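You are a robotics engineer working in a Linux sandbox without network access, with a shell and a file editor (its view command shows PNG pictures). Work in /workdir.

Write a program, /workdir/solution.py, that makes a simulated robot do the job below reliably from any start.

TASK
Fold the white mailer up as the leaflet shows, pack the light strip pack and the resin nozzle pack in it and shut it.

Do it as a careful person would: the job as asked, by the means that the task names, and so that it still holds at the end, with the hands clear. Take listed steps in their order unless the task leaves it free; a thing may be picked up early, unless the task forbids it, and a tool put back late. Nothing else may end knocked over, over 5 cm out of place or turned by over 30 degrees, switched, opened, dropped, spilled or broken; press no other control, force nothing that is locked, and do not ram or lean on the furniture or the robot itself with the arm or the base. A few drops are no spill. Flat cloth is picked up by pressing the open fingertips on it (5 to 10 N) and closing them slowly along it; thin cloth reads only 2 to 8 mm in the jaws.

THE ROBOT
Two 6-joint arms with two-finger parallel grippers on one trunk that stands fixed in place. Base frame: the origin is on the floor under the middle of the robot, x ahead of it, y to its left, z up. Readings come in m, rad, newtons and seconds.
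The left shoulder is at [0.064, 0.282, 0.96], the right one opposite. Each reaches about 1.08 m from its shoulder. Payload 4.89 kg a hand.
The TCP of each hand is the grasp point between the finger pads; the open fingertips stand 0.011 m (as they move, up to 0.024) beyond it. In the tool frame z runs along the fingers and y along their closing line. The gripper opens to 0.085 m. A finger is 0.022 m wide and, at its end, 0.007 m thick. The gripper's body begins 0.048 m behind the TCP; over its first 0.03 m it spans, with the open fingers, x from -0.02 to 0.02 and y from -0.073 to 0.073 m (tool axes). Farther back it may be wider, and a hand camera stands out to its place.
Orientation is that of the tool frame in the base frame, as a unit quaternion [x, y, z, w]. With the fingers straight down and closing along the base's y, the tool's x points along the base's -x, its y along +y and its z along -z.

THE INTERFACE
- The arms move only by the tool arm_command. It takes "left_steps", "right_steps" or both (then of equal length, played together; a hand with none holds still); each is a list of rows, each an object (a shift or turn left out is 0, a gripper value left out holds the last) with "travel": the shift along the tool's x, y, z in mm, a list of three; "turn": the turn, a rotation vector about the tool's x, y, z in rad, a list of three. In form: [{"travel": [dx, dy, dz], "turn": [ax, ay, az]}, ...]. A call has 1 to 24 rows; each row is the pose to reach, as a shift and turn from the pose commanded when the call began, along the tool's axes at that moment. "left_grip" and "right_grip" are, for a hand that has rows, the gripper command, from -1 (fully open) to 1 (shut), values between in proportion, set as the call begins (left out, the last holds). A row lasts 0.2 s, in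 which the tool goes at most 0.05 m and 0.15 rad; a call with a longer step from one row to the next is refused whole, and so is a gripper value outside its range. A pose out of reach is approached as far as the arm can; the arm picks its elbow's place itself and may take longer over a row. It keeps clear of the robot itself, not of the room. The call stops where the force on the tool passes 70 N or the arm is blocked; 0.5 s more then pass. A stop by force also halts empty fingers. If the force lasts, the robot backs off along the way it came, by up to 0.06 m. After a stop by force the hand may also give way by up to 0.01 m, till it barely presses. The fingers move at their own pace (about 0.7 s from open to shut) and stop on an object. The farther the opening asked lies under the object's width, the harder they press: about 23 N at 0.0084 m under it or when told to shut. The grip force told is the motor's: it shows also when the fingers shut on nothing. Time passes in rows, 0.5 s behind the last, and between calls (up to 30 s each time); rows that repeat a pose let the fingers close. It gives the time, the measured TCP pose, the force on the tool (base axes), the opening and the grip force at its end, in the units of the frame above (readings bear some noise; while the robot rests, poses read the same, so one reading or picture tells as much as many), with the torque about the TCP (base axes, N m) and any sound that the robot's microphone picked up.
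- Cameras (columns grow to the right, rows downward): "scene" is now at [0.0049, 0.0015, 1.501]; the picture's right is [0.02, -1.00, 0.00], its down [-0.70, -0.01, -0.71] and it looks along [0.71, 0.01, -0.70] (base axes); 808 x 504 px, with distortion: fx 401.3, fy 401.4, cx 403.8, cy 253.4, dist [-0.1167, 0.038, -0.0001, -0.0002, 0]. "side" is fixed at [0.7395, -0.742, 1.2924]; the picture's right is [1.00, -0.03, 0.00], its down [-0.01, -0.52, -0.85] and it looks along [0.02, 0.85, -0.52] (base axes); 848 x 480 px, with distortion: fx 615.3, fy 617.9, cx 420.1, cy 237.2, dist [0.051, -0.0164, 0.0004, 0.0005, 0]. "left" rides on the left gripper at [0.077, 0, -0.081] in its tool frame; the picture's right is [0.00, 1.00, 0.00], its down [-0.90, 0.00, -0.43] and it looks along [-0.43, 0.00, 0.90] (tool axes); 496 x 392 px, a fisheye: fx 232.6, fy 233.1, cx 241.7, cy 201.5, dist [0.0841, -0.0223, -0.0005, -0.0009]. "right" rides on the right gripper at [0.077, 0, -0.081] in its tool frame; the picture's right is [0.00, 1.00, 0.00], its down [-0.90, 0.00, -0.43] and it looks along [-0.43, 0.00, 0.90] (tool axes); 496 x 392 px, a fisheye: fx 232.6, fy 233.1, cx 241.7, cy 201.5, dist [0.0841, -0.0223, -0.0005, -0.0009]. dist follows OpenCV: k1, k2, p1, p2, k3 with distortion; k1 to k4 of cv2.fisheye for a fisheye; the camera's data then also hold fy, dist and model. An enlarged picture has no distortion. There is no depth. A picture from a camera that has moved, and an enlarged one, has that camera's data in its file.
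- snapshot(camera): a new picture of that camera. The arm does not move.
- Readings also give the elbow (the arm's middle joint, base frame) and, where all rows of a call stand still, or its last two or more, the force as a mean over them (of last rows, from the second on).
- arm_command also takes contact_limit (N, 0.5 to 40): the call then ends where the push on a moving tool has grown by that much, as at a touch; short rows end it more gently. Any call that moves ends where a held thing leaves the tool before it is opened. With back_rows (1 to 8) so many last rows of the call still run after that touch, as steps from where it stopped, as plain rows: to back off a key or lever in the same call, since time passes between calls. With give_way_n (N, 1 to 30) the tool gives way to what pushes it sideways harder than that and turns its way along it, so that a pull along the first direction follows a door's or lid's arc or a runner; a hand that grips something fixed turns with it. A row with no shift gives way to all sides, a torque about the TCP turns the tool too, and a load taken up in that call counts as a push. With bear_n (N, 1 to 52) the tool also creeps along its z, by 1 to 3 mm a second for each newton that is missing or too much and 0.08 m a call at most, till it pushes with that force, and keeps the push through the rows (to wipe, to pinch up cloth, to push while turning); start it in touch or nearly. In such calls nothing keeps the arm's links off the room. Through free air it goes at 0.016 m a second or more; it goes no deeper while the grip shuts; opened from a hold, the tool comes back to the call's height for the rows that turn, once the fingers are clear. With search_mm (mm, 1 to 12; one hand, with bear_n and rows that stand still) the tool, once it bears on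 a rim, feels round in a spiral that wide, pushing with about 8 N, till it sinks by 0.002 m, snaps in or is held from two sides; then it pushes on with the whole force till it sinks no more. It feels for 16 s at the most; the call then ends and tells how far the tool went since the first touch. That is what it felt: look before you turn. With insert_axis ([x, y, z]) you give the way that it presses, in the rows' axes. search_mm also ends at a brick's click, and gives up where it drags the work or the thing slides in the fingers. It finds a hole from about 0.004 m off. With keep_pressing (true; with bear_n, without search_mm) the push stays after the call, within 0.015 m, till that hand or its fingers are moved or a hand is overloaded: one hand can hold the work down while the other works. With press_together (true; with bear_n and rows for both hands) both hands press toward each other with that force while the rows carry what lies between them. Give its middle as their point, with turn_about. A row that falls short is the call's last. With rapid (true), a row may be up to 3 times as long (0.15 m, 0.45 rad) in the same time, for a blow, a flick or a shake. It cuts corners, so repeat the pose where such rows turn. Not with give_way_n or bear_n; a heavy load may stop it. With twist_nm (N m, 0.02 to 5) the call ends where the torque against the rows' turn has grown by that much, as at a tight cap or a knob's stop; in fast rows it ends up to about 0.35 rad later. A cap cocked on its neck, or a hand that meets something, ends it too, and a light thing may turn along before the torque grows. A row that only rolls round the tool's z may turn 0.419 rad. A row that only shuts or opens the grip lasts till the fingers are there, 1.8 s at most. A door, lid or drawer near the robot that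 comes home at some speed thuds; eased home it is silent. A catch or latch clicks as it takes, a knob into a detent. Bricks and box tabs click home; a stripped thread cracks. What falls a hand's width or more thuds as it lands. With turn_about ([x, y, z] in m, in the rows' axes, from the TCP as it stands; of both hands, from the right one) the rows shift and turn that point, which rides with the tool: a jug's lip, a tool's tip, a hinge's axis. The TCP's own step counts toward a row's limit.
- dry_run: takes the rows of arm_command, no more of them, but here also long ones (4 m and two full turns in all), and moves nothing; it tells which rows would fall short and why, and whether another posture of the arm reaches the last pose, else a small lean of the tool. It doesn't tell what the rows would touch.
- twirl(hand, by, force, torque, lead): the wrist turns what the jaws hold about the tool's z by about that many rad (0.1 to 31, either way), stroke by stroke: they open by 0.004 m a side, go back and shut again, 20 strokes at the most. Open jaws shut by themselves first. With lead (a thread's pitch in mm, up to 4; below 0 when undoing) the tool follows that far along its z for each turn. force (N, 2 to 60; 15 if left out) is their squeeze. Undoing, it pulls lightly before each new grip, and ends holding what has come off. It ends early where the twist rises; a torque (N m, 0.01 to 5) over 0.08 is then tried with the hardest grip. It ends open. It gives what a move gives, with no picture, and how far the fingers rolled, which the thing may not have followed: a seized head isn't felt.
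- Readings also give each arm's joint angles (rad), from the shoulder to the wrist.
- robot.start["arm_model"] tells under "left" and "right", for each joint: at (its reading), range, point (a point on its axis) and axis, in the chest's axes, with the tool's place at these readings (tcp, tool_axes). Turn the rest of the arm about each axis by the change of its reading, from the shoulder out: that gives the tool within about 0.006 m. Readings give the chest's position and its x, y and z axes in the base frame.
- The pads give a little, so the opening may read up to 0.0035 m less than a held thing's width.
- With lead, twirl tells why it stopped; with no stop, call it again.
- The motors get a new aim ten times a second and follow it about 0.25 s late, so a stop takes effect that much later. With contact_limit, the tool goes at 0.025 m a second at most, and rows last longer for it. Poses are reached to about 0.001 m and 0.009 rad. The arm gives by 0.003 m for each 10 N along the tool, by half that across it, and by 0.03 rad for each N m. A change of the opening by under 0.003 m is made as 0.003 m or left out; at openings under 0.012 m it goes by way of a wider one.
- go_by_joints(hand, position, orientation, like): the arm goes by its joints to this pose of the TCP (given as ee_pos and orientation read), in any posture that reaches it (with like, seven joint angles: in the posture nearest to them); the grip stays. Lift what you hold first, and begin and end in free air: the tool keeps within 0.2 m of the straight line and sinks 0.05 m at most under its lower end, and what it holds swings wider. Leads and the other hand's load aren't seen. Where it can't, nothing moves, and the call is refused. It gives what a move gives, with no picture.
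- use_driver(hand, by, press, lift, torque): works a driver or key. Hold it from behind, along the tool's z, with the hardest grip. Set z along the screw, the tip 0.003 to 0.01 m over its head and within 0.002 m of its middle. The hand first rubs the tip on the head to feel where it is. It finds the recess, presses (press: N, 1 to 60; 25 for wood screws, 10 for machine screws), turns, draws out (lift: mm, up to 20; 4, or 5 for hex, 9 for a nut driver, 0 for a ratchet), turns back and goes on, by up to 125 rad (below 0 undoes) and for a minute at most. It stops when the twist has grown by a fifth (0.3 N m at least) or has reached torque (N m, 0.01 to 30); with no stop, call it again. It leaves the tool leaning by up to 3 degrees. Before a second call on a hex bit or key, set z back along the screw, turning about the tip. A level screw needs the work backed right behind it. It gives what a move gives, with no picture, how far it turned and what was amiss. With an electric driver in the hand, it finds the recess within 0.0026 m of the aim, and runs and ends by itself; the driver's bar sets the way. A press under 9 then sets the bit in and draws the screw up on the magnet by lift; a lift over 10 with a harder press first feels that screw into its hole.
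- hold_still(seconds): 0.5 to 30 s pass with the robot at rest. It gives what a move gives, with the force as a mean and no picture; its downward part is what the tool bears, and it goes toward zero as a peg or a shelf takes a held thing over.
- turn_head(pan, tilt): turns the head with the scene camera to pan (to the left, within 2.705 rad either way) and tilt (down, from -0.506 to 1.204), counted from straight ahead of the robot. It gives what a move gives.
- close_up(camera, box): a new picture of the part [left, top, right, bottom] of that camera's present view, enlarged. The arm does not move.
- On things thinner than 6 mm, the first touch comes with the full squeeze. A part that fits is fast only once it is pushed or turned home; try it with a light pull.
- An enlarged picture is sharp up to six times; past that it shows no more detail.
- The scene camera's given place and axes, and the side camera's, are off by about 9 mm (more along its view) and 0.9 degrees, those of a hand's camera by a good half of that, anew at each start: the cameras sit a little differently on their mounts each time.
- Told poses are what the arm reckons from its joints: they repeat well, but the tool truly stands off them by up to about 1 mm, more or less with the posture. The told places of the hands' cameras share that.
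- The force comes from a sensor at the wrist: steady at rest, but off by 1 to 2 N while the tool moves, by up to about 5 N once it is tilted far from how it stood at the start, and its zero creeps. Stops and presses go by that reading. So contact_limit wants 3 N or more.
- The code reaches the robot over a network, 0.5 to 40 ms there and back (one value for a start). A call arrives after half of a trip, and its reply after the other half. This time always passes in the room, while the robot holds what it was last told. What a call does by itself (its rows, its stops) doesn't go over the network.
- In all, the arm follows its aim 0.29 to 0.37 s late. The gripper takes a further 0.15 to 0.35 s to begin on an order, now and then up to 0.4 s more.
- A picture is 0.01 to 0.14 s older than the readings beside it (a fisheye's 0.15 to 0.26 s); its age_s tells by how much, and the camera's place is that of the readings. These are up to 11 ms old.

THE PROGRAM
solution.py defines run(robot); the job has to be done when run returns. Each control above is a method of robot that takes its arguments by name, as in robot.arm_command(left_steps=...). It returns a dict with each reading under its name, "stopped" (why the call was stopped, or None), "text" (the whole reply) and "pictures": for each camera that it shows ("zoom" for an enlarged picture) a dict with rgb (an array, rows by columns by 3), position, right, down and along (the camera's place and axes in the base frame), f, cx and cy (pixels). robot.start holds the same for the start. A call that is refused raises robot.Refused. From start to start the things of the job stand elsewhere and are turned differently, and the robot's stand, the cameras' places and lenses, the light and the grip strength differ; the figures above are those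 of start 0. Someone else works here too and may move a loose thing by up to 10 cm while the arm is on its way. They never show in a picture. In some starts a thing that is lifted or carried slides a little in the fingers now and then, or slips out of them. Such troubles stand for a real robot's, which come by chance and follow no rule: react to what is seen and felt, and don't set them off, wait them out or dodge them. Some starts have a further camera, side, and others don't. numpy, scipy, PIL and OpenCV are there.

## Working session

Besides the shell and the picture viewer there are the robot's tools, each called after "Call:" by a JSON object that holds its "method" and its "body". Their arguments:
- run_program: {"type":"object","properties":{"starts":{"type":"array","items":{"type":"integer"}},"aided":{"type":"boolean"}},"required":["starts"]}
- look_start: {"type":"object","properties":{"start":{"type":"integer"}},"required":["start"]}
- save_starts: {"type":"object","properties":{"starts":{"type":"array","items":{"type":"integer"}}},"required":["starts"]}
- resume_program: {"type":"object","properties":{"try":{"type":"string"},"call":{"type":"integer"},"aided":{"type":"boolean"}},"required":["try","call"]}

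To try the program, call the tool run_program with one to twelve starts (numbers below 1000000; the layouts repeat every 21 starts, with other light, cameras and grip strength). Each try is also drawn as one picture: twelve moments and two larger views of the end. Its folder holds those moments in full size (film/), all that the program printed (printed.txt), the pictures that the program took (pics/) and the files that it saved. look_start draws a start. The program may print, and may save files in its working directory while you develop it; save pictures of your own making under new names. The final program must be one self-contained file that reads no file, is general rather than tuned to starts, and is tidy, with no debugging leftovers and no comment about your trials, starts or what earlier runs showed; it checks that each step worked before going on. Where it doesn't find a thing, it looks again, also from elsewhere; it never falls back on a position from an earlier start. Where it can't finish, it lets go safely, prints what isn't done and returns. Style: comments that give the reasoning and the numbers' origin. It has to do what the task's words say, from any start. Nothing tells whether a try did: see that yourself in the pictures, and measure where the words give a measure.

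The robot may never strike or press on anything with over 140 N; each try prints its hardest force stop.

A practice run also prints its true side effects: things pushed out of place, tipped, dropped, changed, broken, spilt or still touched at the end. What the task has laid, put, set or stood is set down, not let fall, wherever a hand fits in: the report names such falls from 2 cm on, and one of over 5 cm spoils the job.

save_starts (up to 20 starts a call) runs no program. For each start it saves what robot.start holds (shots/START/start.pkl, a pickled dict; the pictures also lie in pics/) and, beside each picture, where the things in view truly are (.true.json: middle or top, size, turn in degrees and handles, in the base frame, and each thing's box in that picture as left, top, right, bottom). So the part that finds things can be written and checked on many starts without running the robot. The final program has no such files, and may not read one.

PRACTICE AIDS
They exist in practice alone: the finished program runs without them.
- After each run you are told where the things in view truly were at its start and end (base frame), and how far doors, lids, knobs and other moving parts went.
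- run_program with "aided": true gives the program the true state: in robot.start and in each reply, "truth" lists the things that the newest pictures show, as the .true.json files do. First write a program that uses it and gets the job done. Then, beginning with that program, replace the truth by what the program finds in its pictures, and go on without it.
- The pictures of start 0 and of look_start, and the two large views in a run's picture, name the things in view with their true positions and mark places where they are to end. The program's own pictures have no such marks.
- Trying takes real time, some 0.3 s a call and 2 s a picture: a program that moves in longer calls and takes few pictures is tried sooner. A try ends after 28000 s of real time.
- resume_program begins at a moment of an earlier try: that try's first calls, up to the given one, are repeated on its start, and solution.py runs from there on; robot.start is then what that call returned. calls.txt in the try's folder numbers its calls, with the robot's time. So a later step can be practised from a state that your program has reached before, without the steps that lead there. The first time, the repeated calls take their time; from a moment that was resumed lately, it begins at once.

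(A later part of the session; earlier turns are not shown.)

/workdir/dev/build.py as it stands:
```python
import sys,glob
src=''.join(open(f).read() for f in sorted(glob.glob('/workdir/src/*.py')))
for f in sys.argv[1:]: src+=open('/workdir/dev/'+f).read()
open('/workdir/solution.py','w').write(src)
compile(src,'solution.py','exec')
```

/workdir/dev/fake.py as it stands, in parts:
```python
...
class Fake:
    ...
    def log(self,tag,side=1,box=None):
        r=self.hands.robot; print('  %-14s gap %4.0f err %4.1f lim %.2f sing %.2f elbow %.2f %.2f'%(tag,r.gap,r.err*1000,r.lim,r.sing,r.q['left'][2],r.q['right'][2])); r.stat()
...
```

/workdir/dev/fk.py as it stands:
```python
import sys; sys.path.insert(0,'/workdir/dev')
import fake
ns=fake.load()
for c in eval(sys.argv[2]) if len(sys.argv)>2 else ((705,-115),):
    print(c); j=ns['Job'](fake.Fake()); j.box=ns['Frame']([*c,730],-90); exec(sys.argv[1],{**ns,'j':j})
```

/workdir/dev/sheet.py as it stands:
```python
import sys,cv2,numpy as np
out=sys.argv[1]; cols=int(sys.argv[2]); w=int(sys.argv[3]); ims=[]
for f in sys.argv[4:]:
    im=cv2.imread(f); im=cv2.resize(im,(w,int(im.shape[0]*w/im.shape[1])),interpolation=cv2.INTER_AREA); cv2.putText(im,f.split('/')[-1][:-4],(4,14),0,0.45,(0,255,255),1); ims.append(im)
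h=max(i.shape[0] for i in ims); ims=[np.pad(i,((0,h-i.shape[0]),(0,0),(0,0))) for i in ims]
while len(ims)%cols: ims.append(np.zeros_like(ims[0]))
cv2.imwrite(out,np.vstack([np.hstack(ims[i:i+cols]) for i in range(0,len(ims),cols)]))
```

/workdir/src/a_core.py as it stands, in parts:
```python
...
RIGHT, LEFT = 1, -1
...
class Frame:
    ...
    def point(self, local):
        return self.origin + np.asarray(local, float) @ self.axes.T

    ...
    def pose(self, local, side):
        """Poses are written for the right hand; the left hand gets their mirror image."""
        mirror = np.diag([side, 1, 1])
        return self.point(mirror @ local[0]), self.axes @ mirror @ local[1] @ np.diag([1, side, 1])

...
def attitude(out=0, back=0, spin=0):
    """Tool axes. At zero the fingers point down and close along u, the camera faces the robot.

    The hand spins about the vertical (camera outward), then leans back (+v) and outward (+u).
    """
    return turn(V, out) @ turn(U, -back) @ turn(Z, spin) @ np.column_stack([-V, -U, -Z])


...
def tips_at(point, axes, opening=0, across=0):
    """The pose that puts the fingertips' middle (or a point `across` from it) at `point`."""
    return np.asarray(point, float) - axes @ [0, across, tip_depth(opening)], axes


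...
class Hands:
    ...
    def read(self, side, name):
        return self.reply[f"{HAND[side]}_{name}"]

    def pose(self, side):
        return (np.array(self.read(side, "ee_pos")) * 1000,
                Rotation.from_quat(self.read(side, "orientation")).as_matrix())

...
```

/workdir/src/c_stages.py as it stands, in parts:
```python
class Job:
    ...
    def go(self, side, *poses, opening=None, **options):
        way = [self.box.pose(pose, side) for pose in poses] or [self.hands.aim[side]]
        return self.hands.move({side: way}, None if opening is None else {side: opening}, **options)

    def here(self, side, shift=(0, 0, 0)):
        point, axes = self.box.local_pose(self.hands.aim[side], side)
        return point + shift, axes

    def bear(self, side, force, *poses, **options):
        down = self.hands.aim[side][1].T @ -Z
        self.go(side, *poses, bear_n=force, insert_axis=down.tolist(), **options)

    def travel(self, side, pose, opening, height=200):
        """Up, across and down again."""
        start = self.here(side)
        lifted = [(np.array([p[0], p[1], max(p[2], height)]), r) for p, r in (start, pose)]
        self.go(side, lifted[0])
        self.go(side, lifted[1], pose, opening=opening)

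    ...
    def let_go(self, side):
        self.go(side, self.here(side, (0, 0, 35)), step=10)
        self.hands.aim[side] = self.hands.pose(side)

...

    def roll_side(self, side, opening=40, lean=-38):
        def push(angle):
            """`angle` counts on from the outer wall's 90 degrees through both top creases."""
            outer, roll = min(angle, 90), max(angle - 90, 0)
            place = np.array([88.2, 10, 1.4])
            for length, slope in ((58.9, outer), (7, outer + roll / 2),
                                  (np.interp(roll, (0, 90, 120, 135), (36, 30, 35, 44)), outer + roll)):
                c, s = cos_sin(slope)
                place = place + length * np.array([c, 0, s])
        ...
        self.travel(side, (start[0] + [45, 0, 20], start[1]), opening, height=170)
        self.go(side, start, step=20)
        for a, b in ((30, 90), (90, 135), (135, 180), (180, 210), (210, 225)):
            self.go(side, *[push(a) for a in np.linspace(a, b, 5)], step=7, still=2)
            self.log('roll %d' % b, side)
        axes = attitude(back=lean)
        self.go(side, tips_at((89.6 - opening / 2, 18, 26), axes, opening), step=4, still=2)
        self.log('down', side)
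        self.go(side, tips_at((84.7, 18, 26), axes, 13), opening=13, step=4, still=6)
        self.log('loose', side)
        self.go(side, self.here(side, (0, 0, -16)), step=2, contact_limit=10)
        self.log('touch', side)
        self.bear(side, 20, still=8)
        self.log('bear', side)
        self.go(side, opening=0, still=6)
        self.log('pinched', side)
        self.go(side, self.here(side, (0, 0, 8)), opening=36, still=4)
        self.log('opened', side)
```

Call:
{"method": "resume_program", "body": {"try": "022_start18", "call": 163, "aided": true}}

```text
start 18: the program ran to its end; ended at 336 s after 28 calls; force stops 0; side effects: mailer is still touched; mailer right roll is still touched; mailer right inner is still touched; picture: runs/026_start18/film.png
truly, at the start (base frame, m): white mailer middle [0.736, -0.046, 0.731], turned -88.0 degrees; light strip pack middle [0.85, -0.219, 0.738], turned 156.0 degrees; white mailer inside top [0.74, -0.046, 0.733], turned -88.0 degrees; resin nozzle pack middle [0.882, -0.322, 0.738], turned 66.0 degrees; white mailer left front ear middle [0.649, 0.059, 0.731], turned to -0.0 degrees (shut 90.0, open 0.0); white mailer left wall top middle [0.73, 0.105, 0.731], turned to 0.0 degrees (shut 90.0, open 0.0); white mailer left inner wall middle [0.728, 0.137, 0.731], turned to 0.0 degrees (shut 90.0, open 0.0); white mailer left outer wall middle [0.731, 0.072, 0.731], turned to -0.0 degrees (shut 90.0, open 0.0); white mailer front wall middle [0.652, -0.049, 0.731], turned to 0.0 degrees (shut 90.0, open 0.0); white mailer right inner wall middle [0.743, -0.229, 0.731], turned to 0.0 degrees (shut 90.0, open 0.0); white mailer right wall top middle [0.742, -0.197, 0.731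], turned to 0.0 degrees (shut 90.0, open 0.0); white mailer left back ear middle [0.813, 0.066, 0.731], turned to 0.0 degrees (shut 90.0, open 0.0); white mailer right front ear middle [0.658, -0.158, 0.731], turned to -0.0 degrees (shut 90.0, open 0.0); white mailer right outer wall middle [0.74, -0.164, 0.731], turned to -0.0 degrees (shut 90.0, open 0.0); white mailer back wall middle [0.819, -0.043, 0.731], turned to -0.0 degrees (shut 90.0, open 0.0); white mailer right back ear middle [0.822, -0.151, 0.731], turned to 0.0 degrees (shut 90.0, open 0.0)
truly, at the end (base frame, m): white mailer middle [0.617, -0.03, 0.731], turned -88.0 degrees; light strip pack middle [0.85, -0.219, 0.738], turned 156.0 degrees; white mailer inside top [0.621, -0.03, 0.733], turned -88.0 degrees; resin nozzle pack middle [0.882, -0.322, 0.738], turned 66.0 degrees; white mailer right outer wall middle [0.62, -0.119, 0.761], turned to 90.1 degrees (shut 90.0, open 0.0); white mailer right inner wall middle [0.62, -0.105, 0.765], turned to 98.6 degrees (shut 90.0, open 0.0); white mailer right wall top middle [0.62, -0.115, 0.792], turned to 66.1 degrees (shut 90.0, open 0.0); white mailer right back ear middle [0.655, -0.114, 0.763], turned to 89.7 degrees (shut 90.0, open 0.0); white mailer right front ear middle [0.586, -0.117, 0.763], turned to 89.7 degrees (shut 90.0, open 0.0); white mailer left front ear middle [0.579, 0.057, 0.763], turned to 81.3 degrees (shut 90.0, open 0.0); white mailer left back ear middle [0.649, 0.06, 0.763], turned to 79.0 degrees (shut 90.0, open 0.0); white mailer left outer wall middle [0.613, 0.088, 0.732], turned to 0.0 degrees (shut 90.0, open 0.0); white mailer front wall middle [0.559, -0.032, 0.76], turned to 81.8 degrees (shut 90.0, open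 0.0); white mailer back wall middle [0.675, -0.028, 0.761], turned to 81.8 degrees (shut 90.0, open 0.0); white mailer left wall top middle [0.612, 0.12, 0.732], turned to -0.2 degrees (shut 90.0, open 0.0); white mailer right lid wing middle [0.69, -0.126, 0.842], turned to 0.0 degrees (shut 90.0, open 0.0)
truly, parts that move: white mailer left front ear turns from 90 (shut) to 0 (open) degrees: -0 at the start, -0 to 81.3 on the way, 81.3 at the end; white mailer left wall top turns from 90 (shut) to 0 (open) degrees: 0 at the start, -0.2 to 0 on the way, -0.2 at the end; white mailer left inner wall turns from 90 (shut) to 0 (open) degrees: 0 at the start, 0 to 0.2 on the way, 0.2 at the end; white mailer left outer wall turns from 90 (shut) to 0 (open) degrees: -0 at the start, -0 to -0 on the way, 0 at the end; white mailer front wall turns from 90 (shut) to 0 (open) degrees: 0 at the start, 0 to 81.8 on the way, 81.8 at the end; white mailer right inner wall turns from 90 (shut) to 0 (open) degrees: 0 at the start, 0 to 115.8 on the way, 98.6 at the end; white mailer right wall top turns from 90 (shut) to 0 (open) degrees: 0 at the start, -0.1 to 69.6 on the way, 66.1 at the end; white mailer left back ear turns from 90 (shut) to 0 (open) degrees: 0 at the start, 0 to 79.1 on the way, 79 at the end
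roll 90: t=312 [112  19  85] F [ 2 -2 -2] w40 box [0 0 1] 0 t0 Rin=2 Lfe=81 Rtop=3 Lbe=79 Rout=88 front=80 Rbe=89 Rfe=89 back=78
roll 135: t=315 [86 18 82] F [ 4 -1  0] w40 box [0 0 1] 0 t0 Rin=13 Rtop=25 Rout=92 Rbe=98 Rfe=100
roll 180: t=317 [75 19 65] F [ 2 -2  2] w40 box [0 0 1] 0 t0 Rtop=65 Rin=16 Rout=91 Rbe=97 Rfe=96
roll 210: t=319 [73 18 49] F [1 0 1] w40 box [0 0 1] 0 t0 Rtop=70 Rin=45 Rbe=98 Rfe=97
roll 225: t=321 [70 18 38] F [ 2 -1  1] w40 box [0 0 1] 0 t0 Rin=62 Rfe=98
down: t=323 [70 18 27] F [ 2 -1  2] w41 box [0 0 1] 0 t0 Rin=75 Rtop=67 Rbe=97 Rfe=97 back=79
loose: t=326 [84 17 24] F [-4 -1 -2] w14 box [0 0 1] 0 t0 Rin=110 Rout=90 Rtop=63 Rbe=90 Rfe=89
touch: t=329 [84 18 14] F [ 1 -3  5] w13 box [0 0 1] 0 t0 Rin=116 Rtop=60 front=81 back=81
bear: t=332 [84 17 12] F [ 2 -4 18] w13 box [0 0 1] 0 t0 Rin=110 Rtop=66
pinched: t=335 [86 18 12] F [ 2 -2 19] w9 box [0 0 2] 0 t0 Rin=113 front=82 back=82
opened: t=336 [85 18 15] F [1 1 2] w36 box [0 0 1] 0 t0 Rin=99
```

```bash
cd /workdir; python3 - <<'E'
s=open('src/c_stages.py').read()
a=s.index("    def roll_side(self")
new='''    def hold_ears(self, side):
        """Pinches the tips of both ears and presses them on the base: that squares both walls."""
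        axes = attitude(back=-33)
        self.travel(side, tips_at((89, 8, 22), axes, 36), 36, height=130)
        self.log('astride', side)
        self.go(side, tips_at((87, 8, 22), axes), opening=0, step=2, still=5)
        self.log('ears held', side)
        self.go(side, self.here(side, (-2, 0, -18)), step=2, contact_limit=15)
        self.bear(side, 20, still=8, keep_pressing=True)
        self.log('ears down', side)

'''
s=s[:a]+new+s[a:]
s=s.replace("""        self.go(side, tips_at((84.7, 18, 26), axes, 13), opening=13, step=4, still=6)
        self.log('loose', side)
        self.go(side, self.here(side, (0, 0, -16)), step=2, contact_limit=10)
        self.log('touch', side)
        self.bear(side, 20, still=8)
        self.log('bear', side)
        self.go(side, opening=0, still=6)
""","""        self.go(side, tips_at((84.7, 18, 22), axes), opening=0, step=4, still=6)
""")
open('src/c_stages.py','w').write(s)
E
cat > dev/m6.py <<'E'

def run(robot):
    j=Job(robot); j.look()
    j.let_go(LEFT)
    j.hold_ears(LEFT); j.look()
    j.roll_side(RIGHT)
E
python3 dev/build.py aid.py m6.py; python3 dev/fk.py "j.hold_ears(-1); j.roll_side(1)" "((610,-30),)"
```

```text
(610, -30)
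  astride        gap  298 err  0.0 lim 0.87 sing 0.97 elbow 1.99 1.66
  ears held      gap  337 err  0.0 lim 0.88 sing 0.97 elbow 1.98 1.66
  ears down      gap  338 err  0.0 lim 0.88 sing 0.97 elbow 1.98 1.66
  roll 90        gap  120 err  0.1 lim 0.47 sing 0.52 elbow 1.98 2.27
  roll 135       gap   94 err  0.1 lim 0.60 sing 0.78 elbow 1.98 2.24
  roll 180       gap   68 err  0.0 lim 0.62 sing 0.89 elbow 1.98 2.19
  roll 210       gap   54 err  0.0 lim 0.67 sing 0.98 elbow 1.98 2.15
  roll 225       gap   42 err  0.0 lim 0.72 sing 0.99 elbow 1.98 2.11
  down           gap   28 err  0.0 lim 0.77 sing 0.97 elbow 1.98 2.06
  pinched        gap   34 err  0.0 lim 0.77 sing 0.97 elbow 1.98 2.09
  opened         gap   44 err  0.1 lim 0.77 sing 0.97 elbow 1.98 2.09
```

Call:
{"method": "resume_program", "body": {"try": "022_start18", "call": 163, "aided": true}}

```text
start 18: the program ran to its end; ended at 342 s after 31 calls; force stops 0; side effects: mailer is still touched; mailer left front ear is still touched; mailer left back ear is still touched; mailer right inner is still touched; mailer left side is still touched; picture: runs/027_start18/film.png
truly, at the start (base frame, m): white mailer middle [0.736, -0.046, 0.731], turned -88.0 degrees; light strip pack middle [0.85, -0.219, 0.738], turned 156.0 degrees; white mailer inside top [0.74, -0.046, 0.733], turned -88.0 degrees; resin nozzle pack middle [0.882, -0.322, 0.738], turned 66.0 degrees; white mailer left front ear middle [0.649, 0.059, 0.731], turned to -0.0 degrees (shut 90.0, open 0.0); white mailer left wall top middle [0.73, 0.105, 0.731], turned to 0.0 degrees (shut 90.0, open 0.0); white mailer left inner wall middle [0.728, 0.137, 0.731], turned to 0.0 degrees (shut 90.0, open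 0.0); white mailer left outer wall middle [0.731, 0.072, 0.731], turned to -0.0 degrees (shut 90.0, open 0.0); white mailer front wall middle [0.652, -0.049, 0.731], turned to 0.0 degrees (shut 90.0, open 0.0); white mailer right inner wall middle [0.743, -0.229, 0.731], turned to 0.0 degrees (shut 90.0, open 0.0); white mailer right wall top middle [0.742, -0.197, 0.731], turned to 0.0 degrees (shut 90.0, open 0.0); white mailer left back ear middle [0.813, 0.066, 0.731], turned to 0.0 degrees (shut 90.0, open 0.0); white mailer right front ear middle [0.658, -0.158, 0.731], turned to -0.0 degrees (shut 90.0, open 0.0); white mailer right outer wall middle [0.74, -0.164, 0.731], turned to -0.0 degrees (shut 90.0, open 0.0); white mailer back wall middle [0.819, -0.043, 0.731], turned to -0.0 degrees (shut 90.0, open 0.0); white mailer right back ear middle [0.822, -0.151, 0.731], turned to 0.0 degrees (shut 90.0, open 0.0)
truly, at the end (base frame, m): white mailer middle [0.62, -0.027, 0.731], turned -88.0 degrees; light strip pack middle [0.85, -0.219, 0.738], turned 156.0 degrees; white mailer inside top [0.624, -0.027, 0.733], turned -88.0 degrees; resin nozzle pack middle [0.882, -0.322, 0.738], turned 66.0 degrees; white mailer right wall top middle [0.623, -0.114, 0.792], turned to 68.2 degrees (shut 90.0, open 0.0); white mailer right inner wall middle [0.623, -0.1, 0.766], turned to 92.0 degrees (shut 90.0, open 0.0); white mailer right outer wall middle [0.623, -0.116, 0.761], turned to 88.4 degrees (shut 90.0, open 0.0); white mailer left front ear middle [0.587, 0.056, 0.759], turned to 91.4 degrees (shut 90.0, open 0.0); white mailer right front ear middle [0.593, -0.113, 0.759], turned to 89.4 degrees (shut 90.0, open 0.0); white mailer right back ear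 middle [0.653, -0.111, 0.759], turned to 89.4 degrees (shut 90.0, open 0.0); white mailer left back ear middle [0.646, 0.058, 0.759], turned to 91.4 degrees (shut 90.0, open 0.0); white mailer left outer wall middle [0.616, 0.091, 0.732], turned to 0.3 degrees (shut 90.0, open 0.0); white mailer left wall top middle [0.614, 0.124, 0.732], turned to -0.2 degrees (shut 90.0, open 0.0); white mailer right lid wing middle [0.686, -0.123, 0.843], turned to 7.2 degrees (shut 90.0, open 0.0); white mailer front wall middle [0.566, -0.029, 0.761], turned to 90.8 degrees (shut 90.0, open 0.0); white mailer back wall middle [0.673, -0.025, 0.761], turned to 91.4 degrees (shut 90.0, open 0.0)
truly, parts that move: white mailer left front ear turns from 90 (shut) to 0 (open) degrees: -0 at the start, -0 to 93.6 on the way, 91.4 at the end; white mailer left wall top turns from 90 (shut) to 0 (open) degrees: 0 at the start, -0.2 to 0 on the way, -0.2 at the end; white mailer left inner wall turns from 90 (shut) to 0 (open) degrees: 0 at the start, 0 to 0.2 on the way, 0.2 at the end; white mailer left outer wall turns from 90 (shut) to 0 (open) degrees: -0 at the start, -0 to 4.9 on the way, 0.3 at the end; white mailer front wall turns from 90 (shut) to 0 (open) degrees: 0 at the start, 0 to 90.8 on the way, 90.8 at the end; white mailer right inner wall turns from 90 (shut) to 0 (open) degrees: 0 at the start, -7.8 to 110.9 on the way, 92 at the end; white mailer right wall top turns from 90 (shut) to 0 (open) degrees: 0 at the start, -7.2 to 79.6 on the way, 68.2 at the end; white mailer left back ear turns from 90 (shut) to 0 (open) degrees: 0 at the start, 0 to 93.4 on the way, 91.4 at the end
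astride: t=309 [89  8 22] F [-1 -1  1] w36 box [ 0 -1  1] 0 t0 Lfe=81 Lbe=79 front=80 back=80 Rin=1 lid=1 Rtop=1 Rfe=80
ears held: t=311 [87  8 22] F [-1  0  0] w3 box [-1  0  2] 1 t0 Lfe=89 Lbe=89
ears down: t=316 [86  7 19] F [-1 -4 16] w3 box [-1  0  1] 0 t0 front=82 back=83
roll 90: t=326 [120  22  90] F [30  1  7] w40 box [-7  3  9] 1 t5 Lfe=94 Rin=-8 Lbe=93 Lout=5 Rtop=-7 Rout=76 Rwing=2 Rbe=89 Rfe=88 front=90 back=92
roll 135: t=329 [86 19 82] F [ 4 -2  0] w41 box [-5  2  1] 0 t0 Lfe=93 Rin=15 Rtop=19 Lbe=93 Lout=1 Rout=88 Rfe=89
roll 180: t=331 [75 20 66] F [ 3 -2  3] w41 box [-5  3  1] 0 t0 Rtop=62 Rin=20 Rwing=-0
roll 210: t=333 [72 19 49] F [ 1 -1  2] w40 box [-4  3  1] 0 t0 Rtop=77 Rin=41 Rout=89 Rwing=7 back=91
roll 225: t=335 [70 20 37] F [ 1 -1  0] w40 box [-4  3  1] 0 t0 Rtop=78 Rin=57
down: t=338 [69 18 25] F [0 0 0] w40 box [-4  3  1] 0 t0 Rin=66 Rtop=80
pinched: t=340 [84 18 23] F [-4  0  3] w9 box [-2  3  2] 0 t0 Rin=111 Rout=90 Rtop=69 Lfe=91 Lbe=92
opened: t=342 [84 17 29] F [ 0  0 -3] w36 box [-2  3  2] 0 t0 Rtop=68 Rin=92 Rout=88 front=91
```

```bash
cd /workdir; tail -32 runs/027_start18/calls.txt | tr '\n' ';'; python3 dev/sheet.py pics/a.png 2 780 $(ls runs/027_start18/pics/*zoom.png | sed -n '3p;4p;9p;10p')
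```

```text
163 302.5 s snapshot;164 302.5 s snapshot;165 304.0 s arm_command;166 305.1 s arm_command;167 309.0 s arm_command;168 309.1 s snapshot;169 309.1 s close_up;170 311.2 s arm_command;171 311.2 s close_up;172 313.1 s arm_command;173 315.6 s arm_command;174 315.6 s close_up;175 315.7 s snapshot;176 317.9 s arm_command;177 320.2 s arm_command;178 321.5 s arm_command;179 326.0 s arm_command;180 326.0 s close_up;181 328.7 s arm_command;182 328.8 s close_up;183 330.9 s arm_command;184 330.9 s close_up;185 333.0 s arm_command;186 333.0 s close_up;187 335.1 s arm_command;188 335.1 s close_up;189 337.8 s arm_command;190 337.8 s close_up;191 340.5 s arm_command;192 340.5 s close_up;193 342.3 s arm_command;194 342.3 s close_up;
```

View /workdir/pics/a.png

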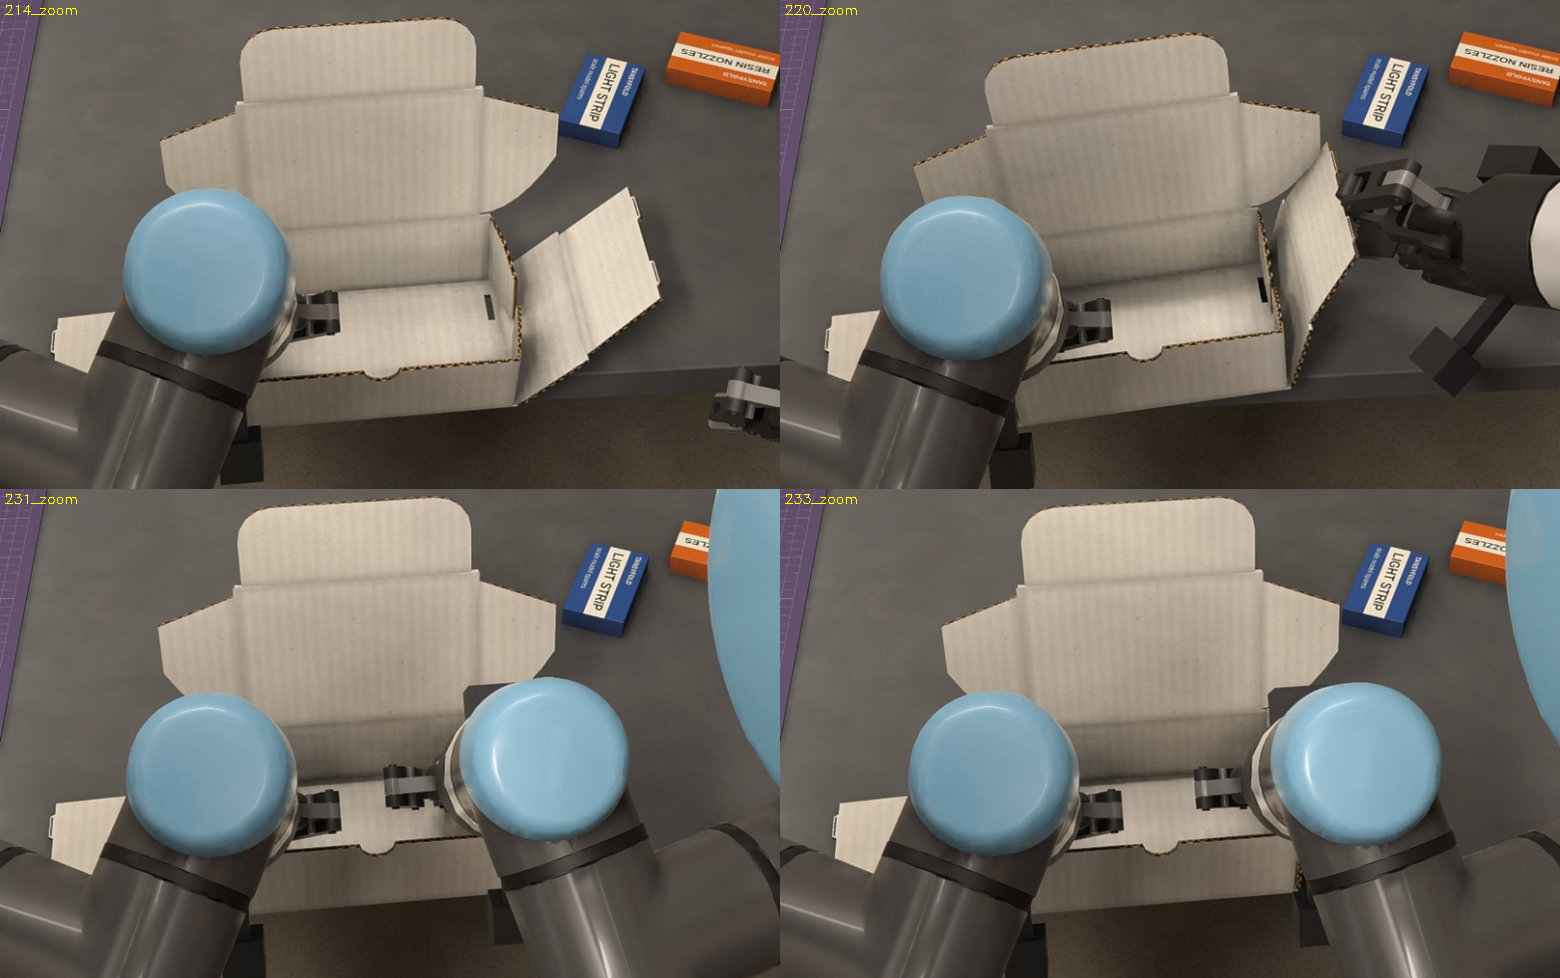

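```bash
cd /workdir; cat > dev/m6.py <<'E'

def run(robot):
    j=Job(robot); j.look(); side=RIGHT; axes=attitude(back=-38)
    j.go(side, tips_at((84.7, 18, 24), axes, 13), opening=13, step=4, still=6)
    j.log('loose', side)
    j.go(side, j.here(side, (0, 0, -16)), step=2, contact_limit=10)
    j.log('touch', side)
    j.bear(side, 15, still=8)
    j.log('bear', side)
    j.go(side, opening=0, still=6)
    j.log('pinched', side)
    j.go(side, opening=36, still=4)
    j.log('opened', side)
    j.go(side, j.here(side, (0, 0, 25)), still=4)
    j.log('up', side)
E
python3 dev/build.py aid.py m6.py
```

```text
(no output)
```

Call:
{"method": "resume_program", "body": {"try": "027_start18", "call": 190, "aided": true}}

```text
start 18: the program ran to its end; ended at 352 s after 14 calls; force stops 0; side effects: mailer is still touched; mailer left front ear is still touched; mailer left back ear is still touched; mailer right inner is still touched; mailer left side is still touched; picture: runs/028_start18/film.png
truly, at the start (base frame, m): white mailer middle [0.736, -0.046, 0.731], turned -88.0 degrees; light strip pack middle [0.85, -0.219, 0.738], turned 156.0 degrees; white mailer inside top [0.74, -0.046, 0.733], turned -88.0 degrees; resin nozzle pack middle [0.882, -0.322, 0.738], turned 66.0 degrees; white mailer left front ear middle [0.649, 0.059, 0.731], turned to -0.0 degrees (shut 90.0, open 0.0); white mailer left wall top middle [0.73, 0.105, 0.731], turned to 0.0 degrees (shut 90.0, open 0.0); white mailer left inner wall middle [0.728, 0.137, 0.731], turned to 0.0 degrees (shut 90.0, open 0.0); white mailer left outer wall middle [0.731, 0.072, 0.731], turned to -0.0 degrees (shut 90.0, open 0.0); white mailer front wall middle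 [0.652, -0.049, 0.731], turned to 0.0 degrees (shut 90.0, open 0.0); white mailer right inner wall middle [0.743, -0.229, 0.731], turned to 0.0 degrees (shut 90.0, open 0.0); white mailer right wall top middle [0.742, -0.197, 0.731], turned to 0.0 degrees (shut 90.0, open 0.0); white mailer left back ear middle [0.813, 0.066, 0.731], turned to 0.0 degrees (shut 90.0, open 0.0); white mailer right front ear middle [0.658, -0.158, 0.731], turned to -0.0 degrees (shut 90.0, open 0.0); white mailer right outer wall middle [0.74, -0.164, 0.731], turned to -0.0 degrees (shut 90.0, open 0.0); white mailer back wall middle [0.819, -0.043, 0.731], turned to -0.0 degrees (shut 90.0, open 0.0); white mailer right back ear middle [0.822, -0.151, 0.731], turned to 0.0 degrees (shut 90.0, open 0.0)
truly, at the end (base frame, m): white mailer middle [0.62, -0.027, 0.731], turned -88.0 degrees; light strip pack middle [0.85, -0.219, 0.738], turned 156.0 degrees; white mailer inside top [0.624, -0.026, 0.733], turned -88.0 degrees; resin nozzle pack middle [0.882, -0.322, 0.738], turned 66.0 degrees; white mailer right wall top middle [0.624, -0.113, 0.792], turned to 64.4 degrees (shut 90.0, open 0.0); white mailer right inner wall middle [0.623, -0.098, 0.767], turned to 92.1 degrees (shut 90.0, open 0.0); white mailer right outer wall middle [0.624, -0.115, 0.761], turned to 88.7 degrees (shut 90.0, open 0.0); white mailer left front ear middle [0.587, 0.056, 0.759], turned to 91.5 degrees (shut 90.0, open 0.0); white mailer right back ear middle [0.653, -0.11, 0.759], turned to 89.4 degrees (shut 90.0, open 0.0); white mailer left back ear middle [0.646, 0.059, 0.759], turned to 91.5 degrees (shut 90.0, open 0.0); white mailer right front ear middle [0.594, -0.113, 0.759], turned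 to 89.4 degrees (shut 90.0, open 0.0); white mailer left outer wall middle [0.615, 0.091, 0.732], turned to 0.2 degrees (shut 90.0, open 0.0); white mailer left wall top middle [0.614, 0.124, 0.732], turned to -0.2 degrees (shut 90.0, open 0.0); white mailer right lid wing middle [0.687, -0.122, 0.843], turned to 7.2 degrees (shut 90.0, open 0.0); white mailer front wall middle [0.567, -0.029, 0.761], turned to 90.8 degrees (shut 90.0, open 0.0); white mailer back wall middle [0.673, -0.024, 0.761], turned to 91.5 degrees (shut 90.0, open 0.0)
truly, parts that move: white mailer left front ear turns from 90 (shut) to 0 (open) degrees: -0 at the start, -0 to 93.6 on the way, 91.5 at the end; white mailer left wall top turns from 90 (shut) to 0 (open) degrees: 0 at the start, -0.2 to 0 on the way, -0.2 at the end; white mailer left inner wall turns from 90 (shut) to 0 (open) degrees: 0 at the start, 0 to 0.2 on the way, 0.2 at the end; white mailer left outer wall turns from 90 (shut) to 0 (open) degrees: -0 at the start, -0 to 4.9 on the way, 0.2 at the end; white mailer front wall turns from 90 (shut) to 0 (open) degrees: 0 at the start, 0 to 90.8 on the way, 90.8 at the end; white mailer right inner wall turns from 90 (shut) to 0 (open) degrees: 0 at the start, -7.8 to 110.7 on the way, 92.1 at the end; white mailer right wall top turns from 90 (shut) to 0 (open) degrees: 0 at the start, -7.2 to 79.6 on the way, 64.4 at the end; white mailer left back ear turns from 90 (shut) to 0 (open) degrees: 0 at the start, 0 to 93.4 on the way, 91.5 at the end
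loose: t=340 [84 17 24] F [-3 -1 -3] w15 box [1 1 1] 1 t0 Rin=100 Rout=89 Rtop=72 Lfe=92 Rbe=90 Rfe=90 Lbe=92 Rwing=7 front=91 back=91
touch: t=342 [84 17 20] F [-2  0 -2] w15 box [1 0 1] 1 t0 Rin=102
bear: t=345 [84 18 13] F [-2 -1 11] w15 box [1 0 1] 0 t0 Rin=103 Rtop=71
pinched: t=348 [87 18 13] F [ 4 -2 15] w9 box [1 0 1] 0 t0 Rin=111 Rtop=69
opened: t=350 [86 17 13] F [ 6 -2 14] w36 box [1 0 1] 0 t0 Rin=110
up: t=352 [85 17 31] F [ 0 -1 -3] w36 box [2 0 2] 0 t0 Rtop=64 Rin=92
```

```bash
cd /workdir; cat > dev/m6.py <<'E'

def aim_cam(j,side,cam,P,half):
    c=j.hands.robot.snapshot(camera=cam)['pictures'][cam]
    Q=j.box.point(P)/1000-c['position']; X,Y,Zc=Q@c['right'],Q@c['down'],Q@c['along']
    r=np.hypot(X,Y); k=(np.arctan2(r,Zc)*(1+0.08*np.arctan2(r,Zc)**2)/r) if cam!='scene' else 1/Zc
    x,y=c['cx']+c['f']*X*k,c['cy']+c['f']*Y*k
    j.hands.robot.close_up(camera=cam,box=[int(x-half),int(y-half*0.8),int(x+half),int(y+half*0.8)])
def run(robot):
    j=Job(robot); j.look(); side=LEFT
    j.let_go(LEFT)
    j.go(LEFT,opening=36,still=4); j.go(LEFT,j.here(LEFT,(0,0,100)))
    # camera outward and low, looking at the left flap's tabs
    ax=attitude(out=35,spin=90)
    j.travel(LEFT,tips_at((150,20,12),ax,0),0,height=130)
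    aim_cam(j,LEFT,'left',(-210,28,1),45)
    # look into the box at the right inner wall's foot
    ax=attitude(out=15,spin=90,back=-10)
    j.travel(LEFT,tips_at((10,-30,66),ax,85),85,height=130)
    aim_cam(j,LEFT,'left',(81,0,5),60)
    aim_cam(j,LEFT,'left',(81,-28,5),30)
E
python3 dev/build.py aid.py m6.py; tail -14 runs/028_start18/calls.txt | tr '\n' ';'; python3 dev/fk.py "j.go(1,tips_at((85,18,13),attitude(back=-38))); j.log('a'); j.travel(-1,tips_at((150,20,12),attitude(out=35,spin=90),0),0,height=130); j.log('b'); j.travel(-1,tips_at((10,-30,66),attitude(out=15,spin=90,back=-10),85),85,height=130); j.log('c')" "((610,-30),)"
```

```text
191 337.8 s snapshot;192 340.4 s arm_command;193 340.4 s snapshot;194 340.4 s close_up;195 342.1 s arm_command;196 342.1 s close_up;197 344.6 s arm_command;198 344.7 s close_up;199 347.6 s arm_command;200 347.6 s close_up;201 349.9 s arm_command;202 349.9 s close_up;203 351.6 s arm_command;204 351.7 s close_up;(610, -30)
  a              gap  379 err  0.0 lim 0.75 sing 0.97 elbow 1.42 2.09
  b              gap  155 err  0.0 lim 0.95 sing 0.82 elbow 1.91 2.09
  c              gap   17 err  0.0 lim 0.96 sing 0.82 elbow 1.83 2.09
```

```bash
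cd /workdir; sed -i 's/tips_at((10,-30,66)/tips_at((28,-30,66)/' dev/m6.py; python3 dev/build.py aid.py m6.py
```

```text
(no output)
```

Call:
{"method": "resume_program", "body": {"try": "028_start18", "call": 202, "aided": true}}

```text
start 18: the program crashed; ended at 354 s after 3 calls; force stops 0; side effects: mailer right roll is still touched; mailer does not stay where it was left; picture: runs/029_start18/film.png
truly, at the start (base frame, m): white mailer middle [0.736, -0.046, 0.731], turned -88.0 degrees; light strip pack middle [0.85, -0.219, 0.738], turned 156.0 degrees; white mailer inside top [0.74, -0.046, 0.733], turned -88.0 degrees; resin nozzle pack middle [0.882, -0.322, 0.738], turned 66.0 degrees; white mailer left front ear middle [0.649, 0.059, 0.731], turned to -0.0 degrees (shut 90.0, open 0.0); white mailer left wall top middle [0.73, 0.105, 0.731], turned to 0.0 degrees (shut 90.0, open 0.0); white mailer left inner wall middle [0.728, 0.137, 0.731], turned to 0.0 degrees (shut 90.0, open 0.0); white mailer left outer wall middle [0.731, 0.072, 0.731], turned to -0.0 degrees (shut 90.0, open 0.0); white mailer front wall middle [0.652, -0.049, 0.731], turned to 0.0 degrees (shut 90.0, open 0.0); white mailer right inner wall middle [0.743, -0.229, 0.731], turned to 0.0 degrees (shut 90.0, open 0.0); white mailer right wall top middle [0.742, -0.197, 0.731], turned to 0.0 degrees (shut 90.0, open 0.0); white mailer left back ear middle [0.813, 0.066, 0.731], turned to 0.0 degrees (shut 90.0, open 0.0); white mailer right front ear middle [0.658, -0.158, 0.731], turned to -0.0 degrees (shut 90.0, open 0.0); white mailer right outer wall middle [0.74, -0.164, 0.731], turned to -0.0 degrees (shut 90.0, open 0.0); white mailer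 back wall middle [0.819, -0.043, 0.731], turned to -0.0 degrees (shut 90.0, open 0.0); white mailer right back ear middle [0.822, -0.151, 0.731], turned to 0.0 degrees (shut 90.0, open 0.0)
truly, at the end (base frame, m): white mailer middle [0.621, -0.02, 0.737], turned -88.0 degrees; light strip pack middle [0.85, -0.219, 0.738], turned 156.0 degrees; white mailer inside top [0.625, -0.02, 0.738], turned -88.0 degrees; resin nozzle pack middle [0.882, -0.322, 0.738], turned 66.0 degrees; white mailer right outer wall middle [0.625, -0.11, 0.761], turned to 89.8 degrees (shut 90.0, open 0.0); white mailer right inner wall middle [0.624, -0.104, 0.764], turned to 108.9 degrees (shut 90.0, open 0.0); white mailer left front ear middle [0.586, 0.065, 0.771], turned to 81.4 degrees (shut 90.0, open 0.0); white mailer right wall top middle [0.624, -0.109, 0.792], turned to 69.8 degrees (shut 90.0, open 0.0); white mailer right front ear middle [0.594, -0.108, 0.76], turned to 89.5 degrees (shut 90.0, open 0.0); white mailer left back ear middle [0.648, 0.068, 0.77], turned to 79.1 degrees (shut 90.0, open 0.0); white mailer left outer wall middle [0.616, 0.097, 0.744], turned to 0.1 degrees (shut 90.0, open 0.0); white mailer left wall top middle [0.615, 0.13, 0.746], turned to -0.2 degrees (shut 90.0, open 0.0); white mailer front wall middle [0.567, -0.025, 0.766], turned to 89.4 degrees (shut 90.0, open 0.0); white mailer back wall middle [0.675, -0.02, 0.767], turned to 90.2 degrees (shut 90.0, open 0.0); white mailer right lid wing middle [0.69, -0.123, 0.842], turned to 7.3 degrees (shut 90.0, open 0.0); white mailer left inner wall middle [0.613, 0.162, 0.748], turned to 0.2 degrees (shut 90.0, open 0.0)
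truly, parts that move: white mailer left front ear turns from 90 (shut) to 0 (open) degrees: -0 at the start, -0 to 92.1 on the way, 81.4 at the end; white mailer left wall top turns from 90 (shut) to 0 (open) degrees: 0 at the start, -0.2 to 0 on the way, -0.2 at the end; white mailer left inner wall turns from 90 (shut) to 0 (open) degrees: 0 at the start, 0 to 0.2 on the way, 0.2 at the end; white mailer left outer wall turns from 90 (shut) to 0 (open) degrees: -0 at the start, -0 to 0.6 on the way, 0.1 at the end; white mailer front wall turns from 90 (shut) to 0 (open) degrees: 0 at the start, 0 to 90.8 on the way, 89.4 at the end; white mailer right inner wall turns from 90 (shut) to 0 (open) degrees: 0 at the start, 0 to 110.7 on the way, 108.9 at the end; white mailer right wall top turns from 90 (shut) to 0 (open) degrees: 0 at the start, 0 to 79.6 on the way, 69.8 at the end; white mailer left back ear turns from 90 (shut) to 0 (open) degrees: 0 at the start, 0 to 92.1 on the way, 79.1 at the end
Traceback (most recent call last):
  File "solution.py", line 432, in run
    j.go(LEFT,opening=36,still=4); j.go(LEFT,j.here(LEFT,(0,0,100)))
    ~~~~^^^^^^^^^^^^^^^^^^^^^^^^^
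  File "solution.py", line 195, in go
    return self.hands.move({side: way}, None if opening is None else {side: opening}, **options)
           ~~~~~~~~~~~~~~~^^^^^^^^^^^^^^^^^^^^^^^^^^^^^^^^^^^^^^^^^^^^^^^^^^^^^^^^^^^^^^^^^^^^^^
  File "solution.py", line 178, in move
    raise Trouble(f"a hand was stopped ({why})")
<run_path>.Trouble: a hand was stopped (out of reach)
```

```bash
cd /workdir; cat runs/029_start18/calls.log | cut -c1-600; cat runs/028_start18/calls.log | cut -c1-400; grep -h "t=31[1-5]" runs/027_start18/calls.log | cut -c1-500
```

```text
t=351.5 [-1] n=4 {} {} e=[[-0.2, 2.3, -13.9]] | left joints allow a turn about the tool's z of: [3.491, -2.618]
t=354.3 [-1] n=5 {-1: 36} {} e=[[0.0, 0.0, 0.0]] | left hand out of reach, approached as far as the arm can: row 1 (row 1: the arm can't take that pose from this posture; short by 0.0 m and 0.087 rad) left joints allow a turn about the tool's z of: [3.491, -2.618]
t=340.4 [1] n=9 {1: 13} {} e=[[-0.9, 0.7, -0.2]] | right joints allow a turn about the tool's z of: [2.793, -3.316]
t=342.1 [1] n=9 {} {'contact_limit': 10} e=[[-1.0, 0.5, 0.0]] | right joints allow a turn about the tool's z of: [2.793, -3.316] stopped in row 6 (right hand): the force on the tool changed by as much as was asked; the commanded pose now lies on the row's line, as far along as the tool got
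t=344.6 [1] n=9 {} {'bear_n': 15} e=[[-0.2, 0.3, 0.0]] | right joints allow a turn about the tool's z of: [2.793, -3.316]
t=347.6 [1] n=7 {1: 0} {} e=[[-0.3, -2.1, -0.2]] | right joints allow a turn about the tool's z of: [2.793, -3.316]
t=349.9 [1] n=5 {1: 36} {} e=[[-0.4, -1.4, -0.8]] | right joints allow a turn about the tool's z of: [2.793, -3.316]
t=351.6 [1] n=5 {} {} e=[[-0.4, -0.2, -7.7]] | right joints allow a turn about the tool's z of: [2.793, -3.316]
t=311.2 [-1] n=7 {-1: 0} {} e=[[0.2, -0.3, 0.4]] | left joints allow a turn about the tool's z of: [3.491, -2.618]
t=313.1 [-1] n=10 {} {'contact_limit': 15} e=[[0.3, -0.6, 0.1]] | left joints allow a turn about the tool's z of: [3.491, -2.618] stopped in row 7 (left hand): the force on the tool changed by as much as was asked; the commanded pose now lies on the row's line, as far along as the tool got
t=315.6 [-1] n=9 {} {'bear_n': 20, 'keep_pressing': True} e=[[-0.9, -0.6, 0.0]] | left joints allow a turn about the tool's z of: [3.491, -2.618]
```

```bash
cd /workdir; python3 - <<'E'
s=open('dev/m6.py').read()
s=s.replace("""    j.let_go(LEFT)
    j.go(LEFT,opening=36,still=4); j.go(LEFT,j.here(LEFT,(0,0,100)))
""","""    j.go(LEFT,opening=36,still=4); j.hands.aim[LEFT]=j.hands.pose(LEFT)
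    j.go(LEFT,(j.here(LEFT,(0,0,30))[0],attitude(back=-22)),(j.here(LEFT,(0,0,100))[0],attitude(back=-15)))
""")
open('dev/m6.py','w').write(s)
s=open('src/a_core.py').read()
s=s.replace("""            if why:
                raise Trouble""","""            if why == "out of reach": print('  !!', re.search(r"short by[^)]*", self.reply["text"]).group(0)); why = None
            if why:
                raise Trouble""")
open('src/a_core.py','w').write(s)
E
python3 dev/build.py aid.py m6.py
```

```text
(no output)
```

Call:
{"method": "resume_program", "body": {"try": "028_start18", "call": 202, "aided": true}}

```text
start 18: the program ran to its end; ended at 362 s after 13 calls; force stops 0; side effects: mailer right roll is still touched; picture: runs/030_start18/film.png
truly, at the start (base frame, m): white mailer middle [0.736, -0.046, 0.731], turned -88.0 degrees; light strip pack middle [0.85, -0.219, 0.738], turned 156.0 degrees; white mailer inside top [0.74, -0.046, 0.733], turned -88.0 degrees; resin nozzle pack middle [0.882, -0.322, 0.738], turned 66.0 degrees; white mailer left front ear middle [0.649, 0.059, 0.731], turned to -0.0 degrees (shut 90.0, open 0.0); white mailer left wall top middle [0.73, 0.105, 0.731], turned to 0.0 degrees (shut 90.0, open 0.0); white mailer left inner wall middle [0.728, 0.137, 0.731], turned to 0.0 degrees (shut 90.0, open 0.0); white mailer left outer wall middle [0.731, 0.072, 0.731], turned to -0.0 degrees (shut 90.0, open 0.0); white mailer front wall middle [0.652, -0.049, 0.731], turned to 0.0 degrees (shut 90.0, open 0.0); white mailer right inner wall middle [0.743, -0.229, 0.731], turned to 0.0 degrees (shut 90.0, open 0.0); white mailer right wall top middle [0.742, -0.197, 0.731], turned to 0.0 degrees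 (shut 90.0, open 0.0); white mailer left back ear middle [0.813, 0.066, 0.731], turned to 0.0 degrees (shut 90.0, open 0.0); white mailer right front ear middle [0.658, -0.158, 0.731], turned to -0.0 degrees (shut 90.0, open 0.0); white mailer right outer wall middle [0.74, -0.164, 0.731], turned to -0.0 degrees (shut 90.0, open 0.0); white mailer back wall middle [0.819, -0.043, 0.731], turned to -0.0 degrees (shut 90.0, open 0.0); white mailer right back ear middle [0.822, -0.151, 0.731], turned to 0.0 degrees (shut 90.0, open 0.0)
truly, at the end (base frame, m): white mailer middle [0.621, -0.026, 0.732], turned -88.0 degrees; light strip pack middle [0.85, -0.219, 0.738], turned 156.0 degrees; white mailer inside top [0.625, -0.026, 0.733], turned -88.0 degrees; resin nozzle pack middle [0.882, -0.322, 0.738], turned 66.0 degrees; white mailer right inner wall middle [0.624, -0.107, 0.764], turned to 108.7 degrees (shut 90.0, open 0.0); white mailer right outer wall middle [0.624, -0.114, 0.761], turned to 89.8 degrees (shut 90.0, open 0.0); white mailer right back ear middle [0.654, -0.11, 0.759], turned to 89.5 degrees (shut 90.0, open 0.0); white mailer right wall top middle [0.624, -0.111, 0.792], turned to 69.8 degrees (shut 90.0, open 0.0); white mailer right front ear middle [0.592, -0.112, 0.761], turned to 89.5 degrees (shut 90.0, open 0.0); white mailer front wall middle [0.565, -0.028, 0.761], turned to 86.2 degrees (shut 90.0, open 0.0); white mailer left front ear middle [0.584, 0.061, 0.761], turned to 81.3 degrees (shut 90.0, open 0.0); white mailer left back ear middle [0.647, 0.065, 0.759], turned to 79.1 degrees (shut 90.0, open 0.0); white mailer back wall middle [0.674, -0.024, 0.761], turned to 91.4 degrees (shut 90.0, open 0.0); white mailer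 right lid wing middle [0.688, -0.122, 0.843], turned to 7.3 degrees (shut 90.0, open 0.0); white mailer lid middle [0.686, -0.023, 0.841], turned to -15.7 degrees (shut 90.0, open 0.0); white mailer left outer wall middle [0.615, 0.092, 0.732], turned to 0.0 degrees (shut 90.0, open 0.0)
truly, parts that move: white mailer left front ear turns from 90 (shut) to 0 (open) degrees: -0 at the start, -0 to 91.5 on the way, 81.3 at the end; white mailer left wall top turns from 90 (shut) to 0 (open) degrees: 0 at the start, -0.2 to 0 on the way, -0.2 at the end; white mailer left inner wall turns from 90 (shut) to 0 (open) degrees: 0 at the start, 0 to 0.2 on the way, 0.2 at the end; white mailer left outer wall turns from 90 (shut) to 0 (open) degrees: -0 at the start, -0 to 0.3 on the way, 0 at the end; white mailer front wall turns from 90 (shut) to 0 (open) degrees: 0 at the start, 0 to 90.8 on the way, 86.2 at the end; white mailer right inner wall turns from 90 (shut) to 0 (open) degrees: 0 at the start, 0 to 109.5 on the way, 108.7 at the end; white mailer right wall top turns from 90 (shut) to 0 (open) degrees: 0 at the start, 0 to 69.8 on the way, 69.8 at the end; white mailer left back ear turns from 90 (shut) to 0 (open) degrees: 0 at the start, 0 to 91.6 on the way, 79.1 at the end
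```

```bash
cd /workdir; ls runs/030_start18/pics;  python3 dev/sheet.py pics/a.png 2 700 $(ls runs/030_start18/pics/*zoom.png) $(ls runs/030_start18/pics/*left.png | tail -1)
```

```text
248_zoom.json
248_zoom.png
249_scene.json
249_scene.png
254_left.json
254_left.png
255_zoom.json
255_zoom.png
258_left.json
258_left.png
259_zoom.json
259_zoom.png
260_left.json
260_left.png
261_zoom.json
261_zoom.png
```

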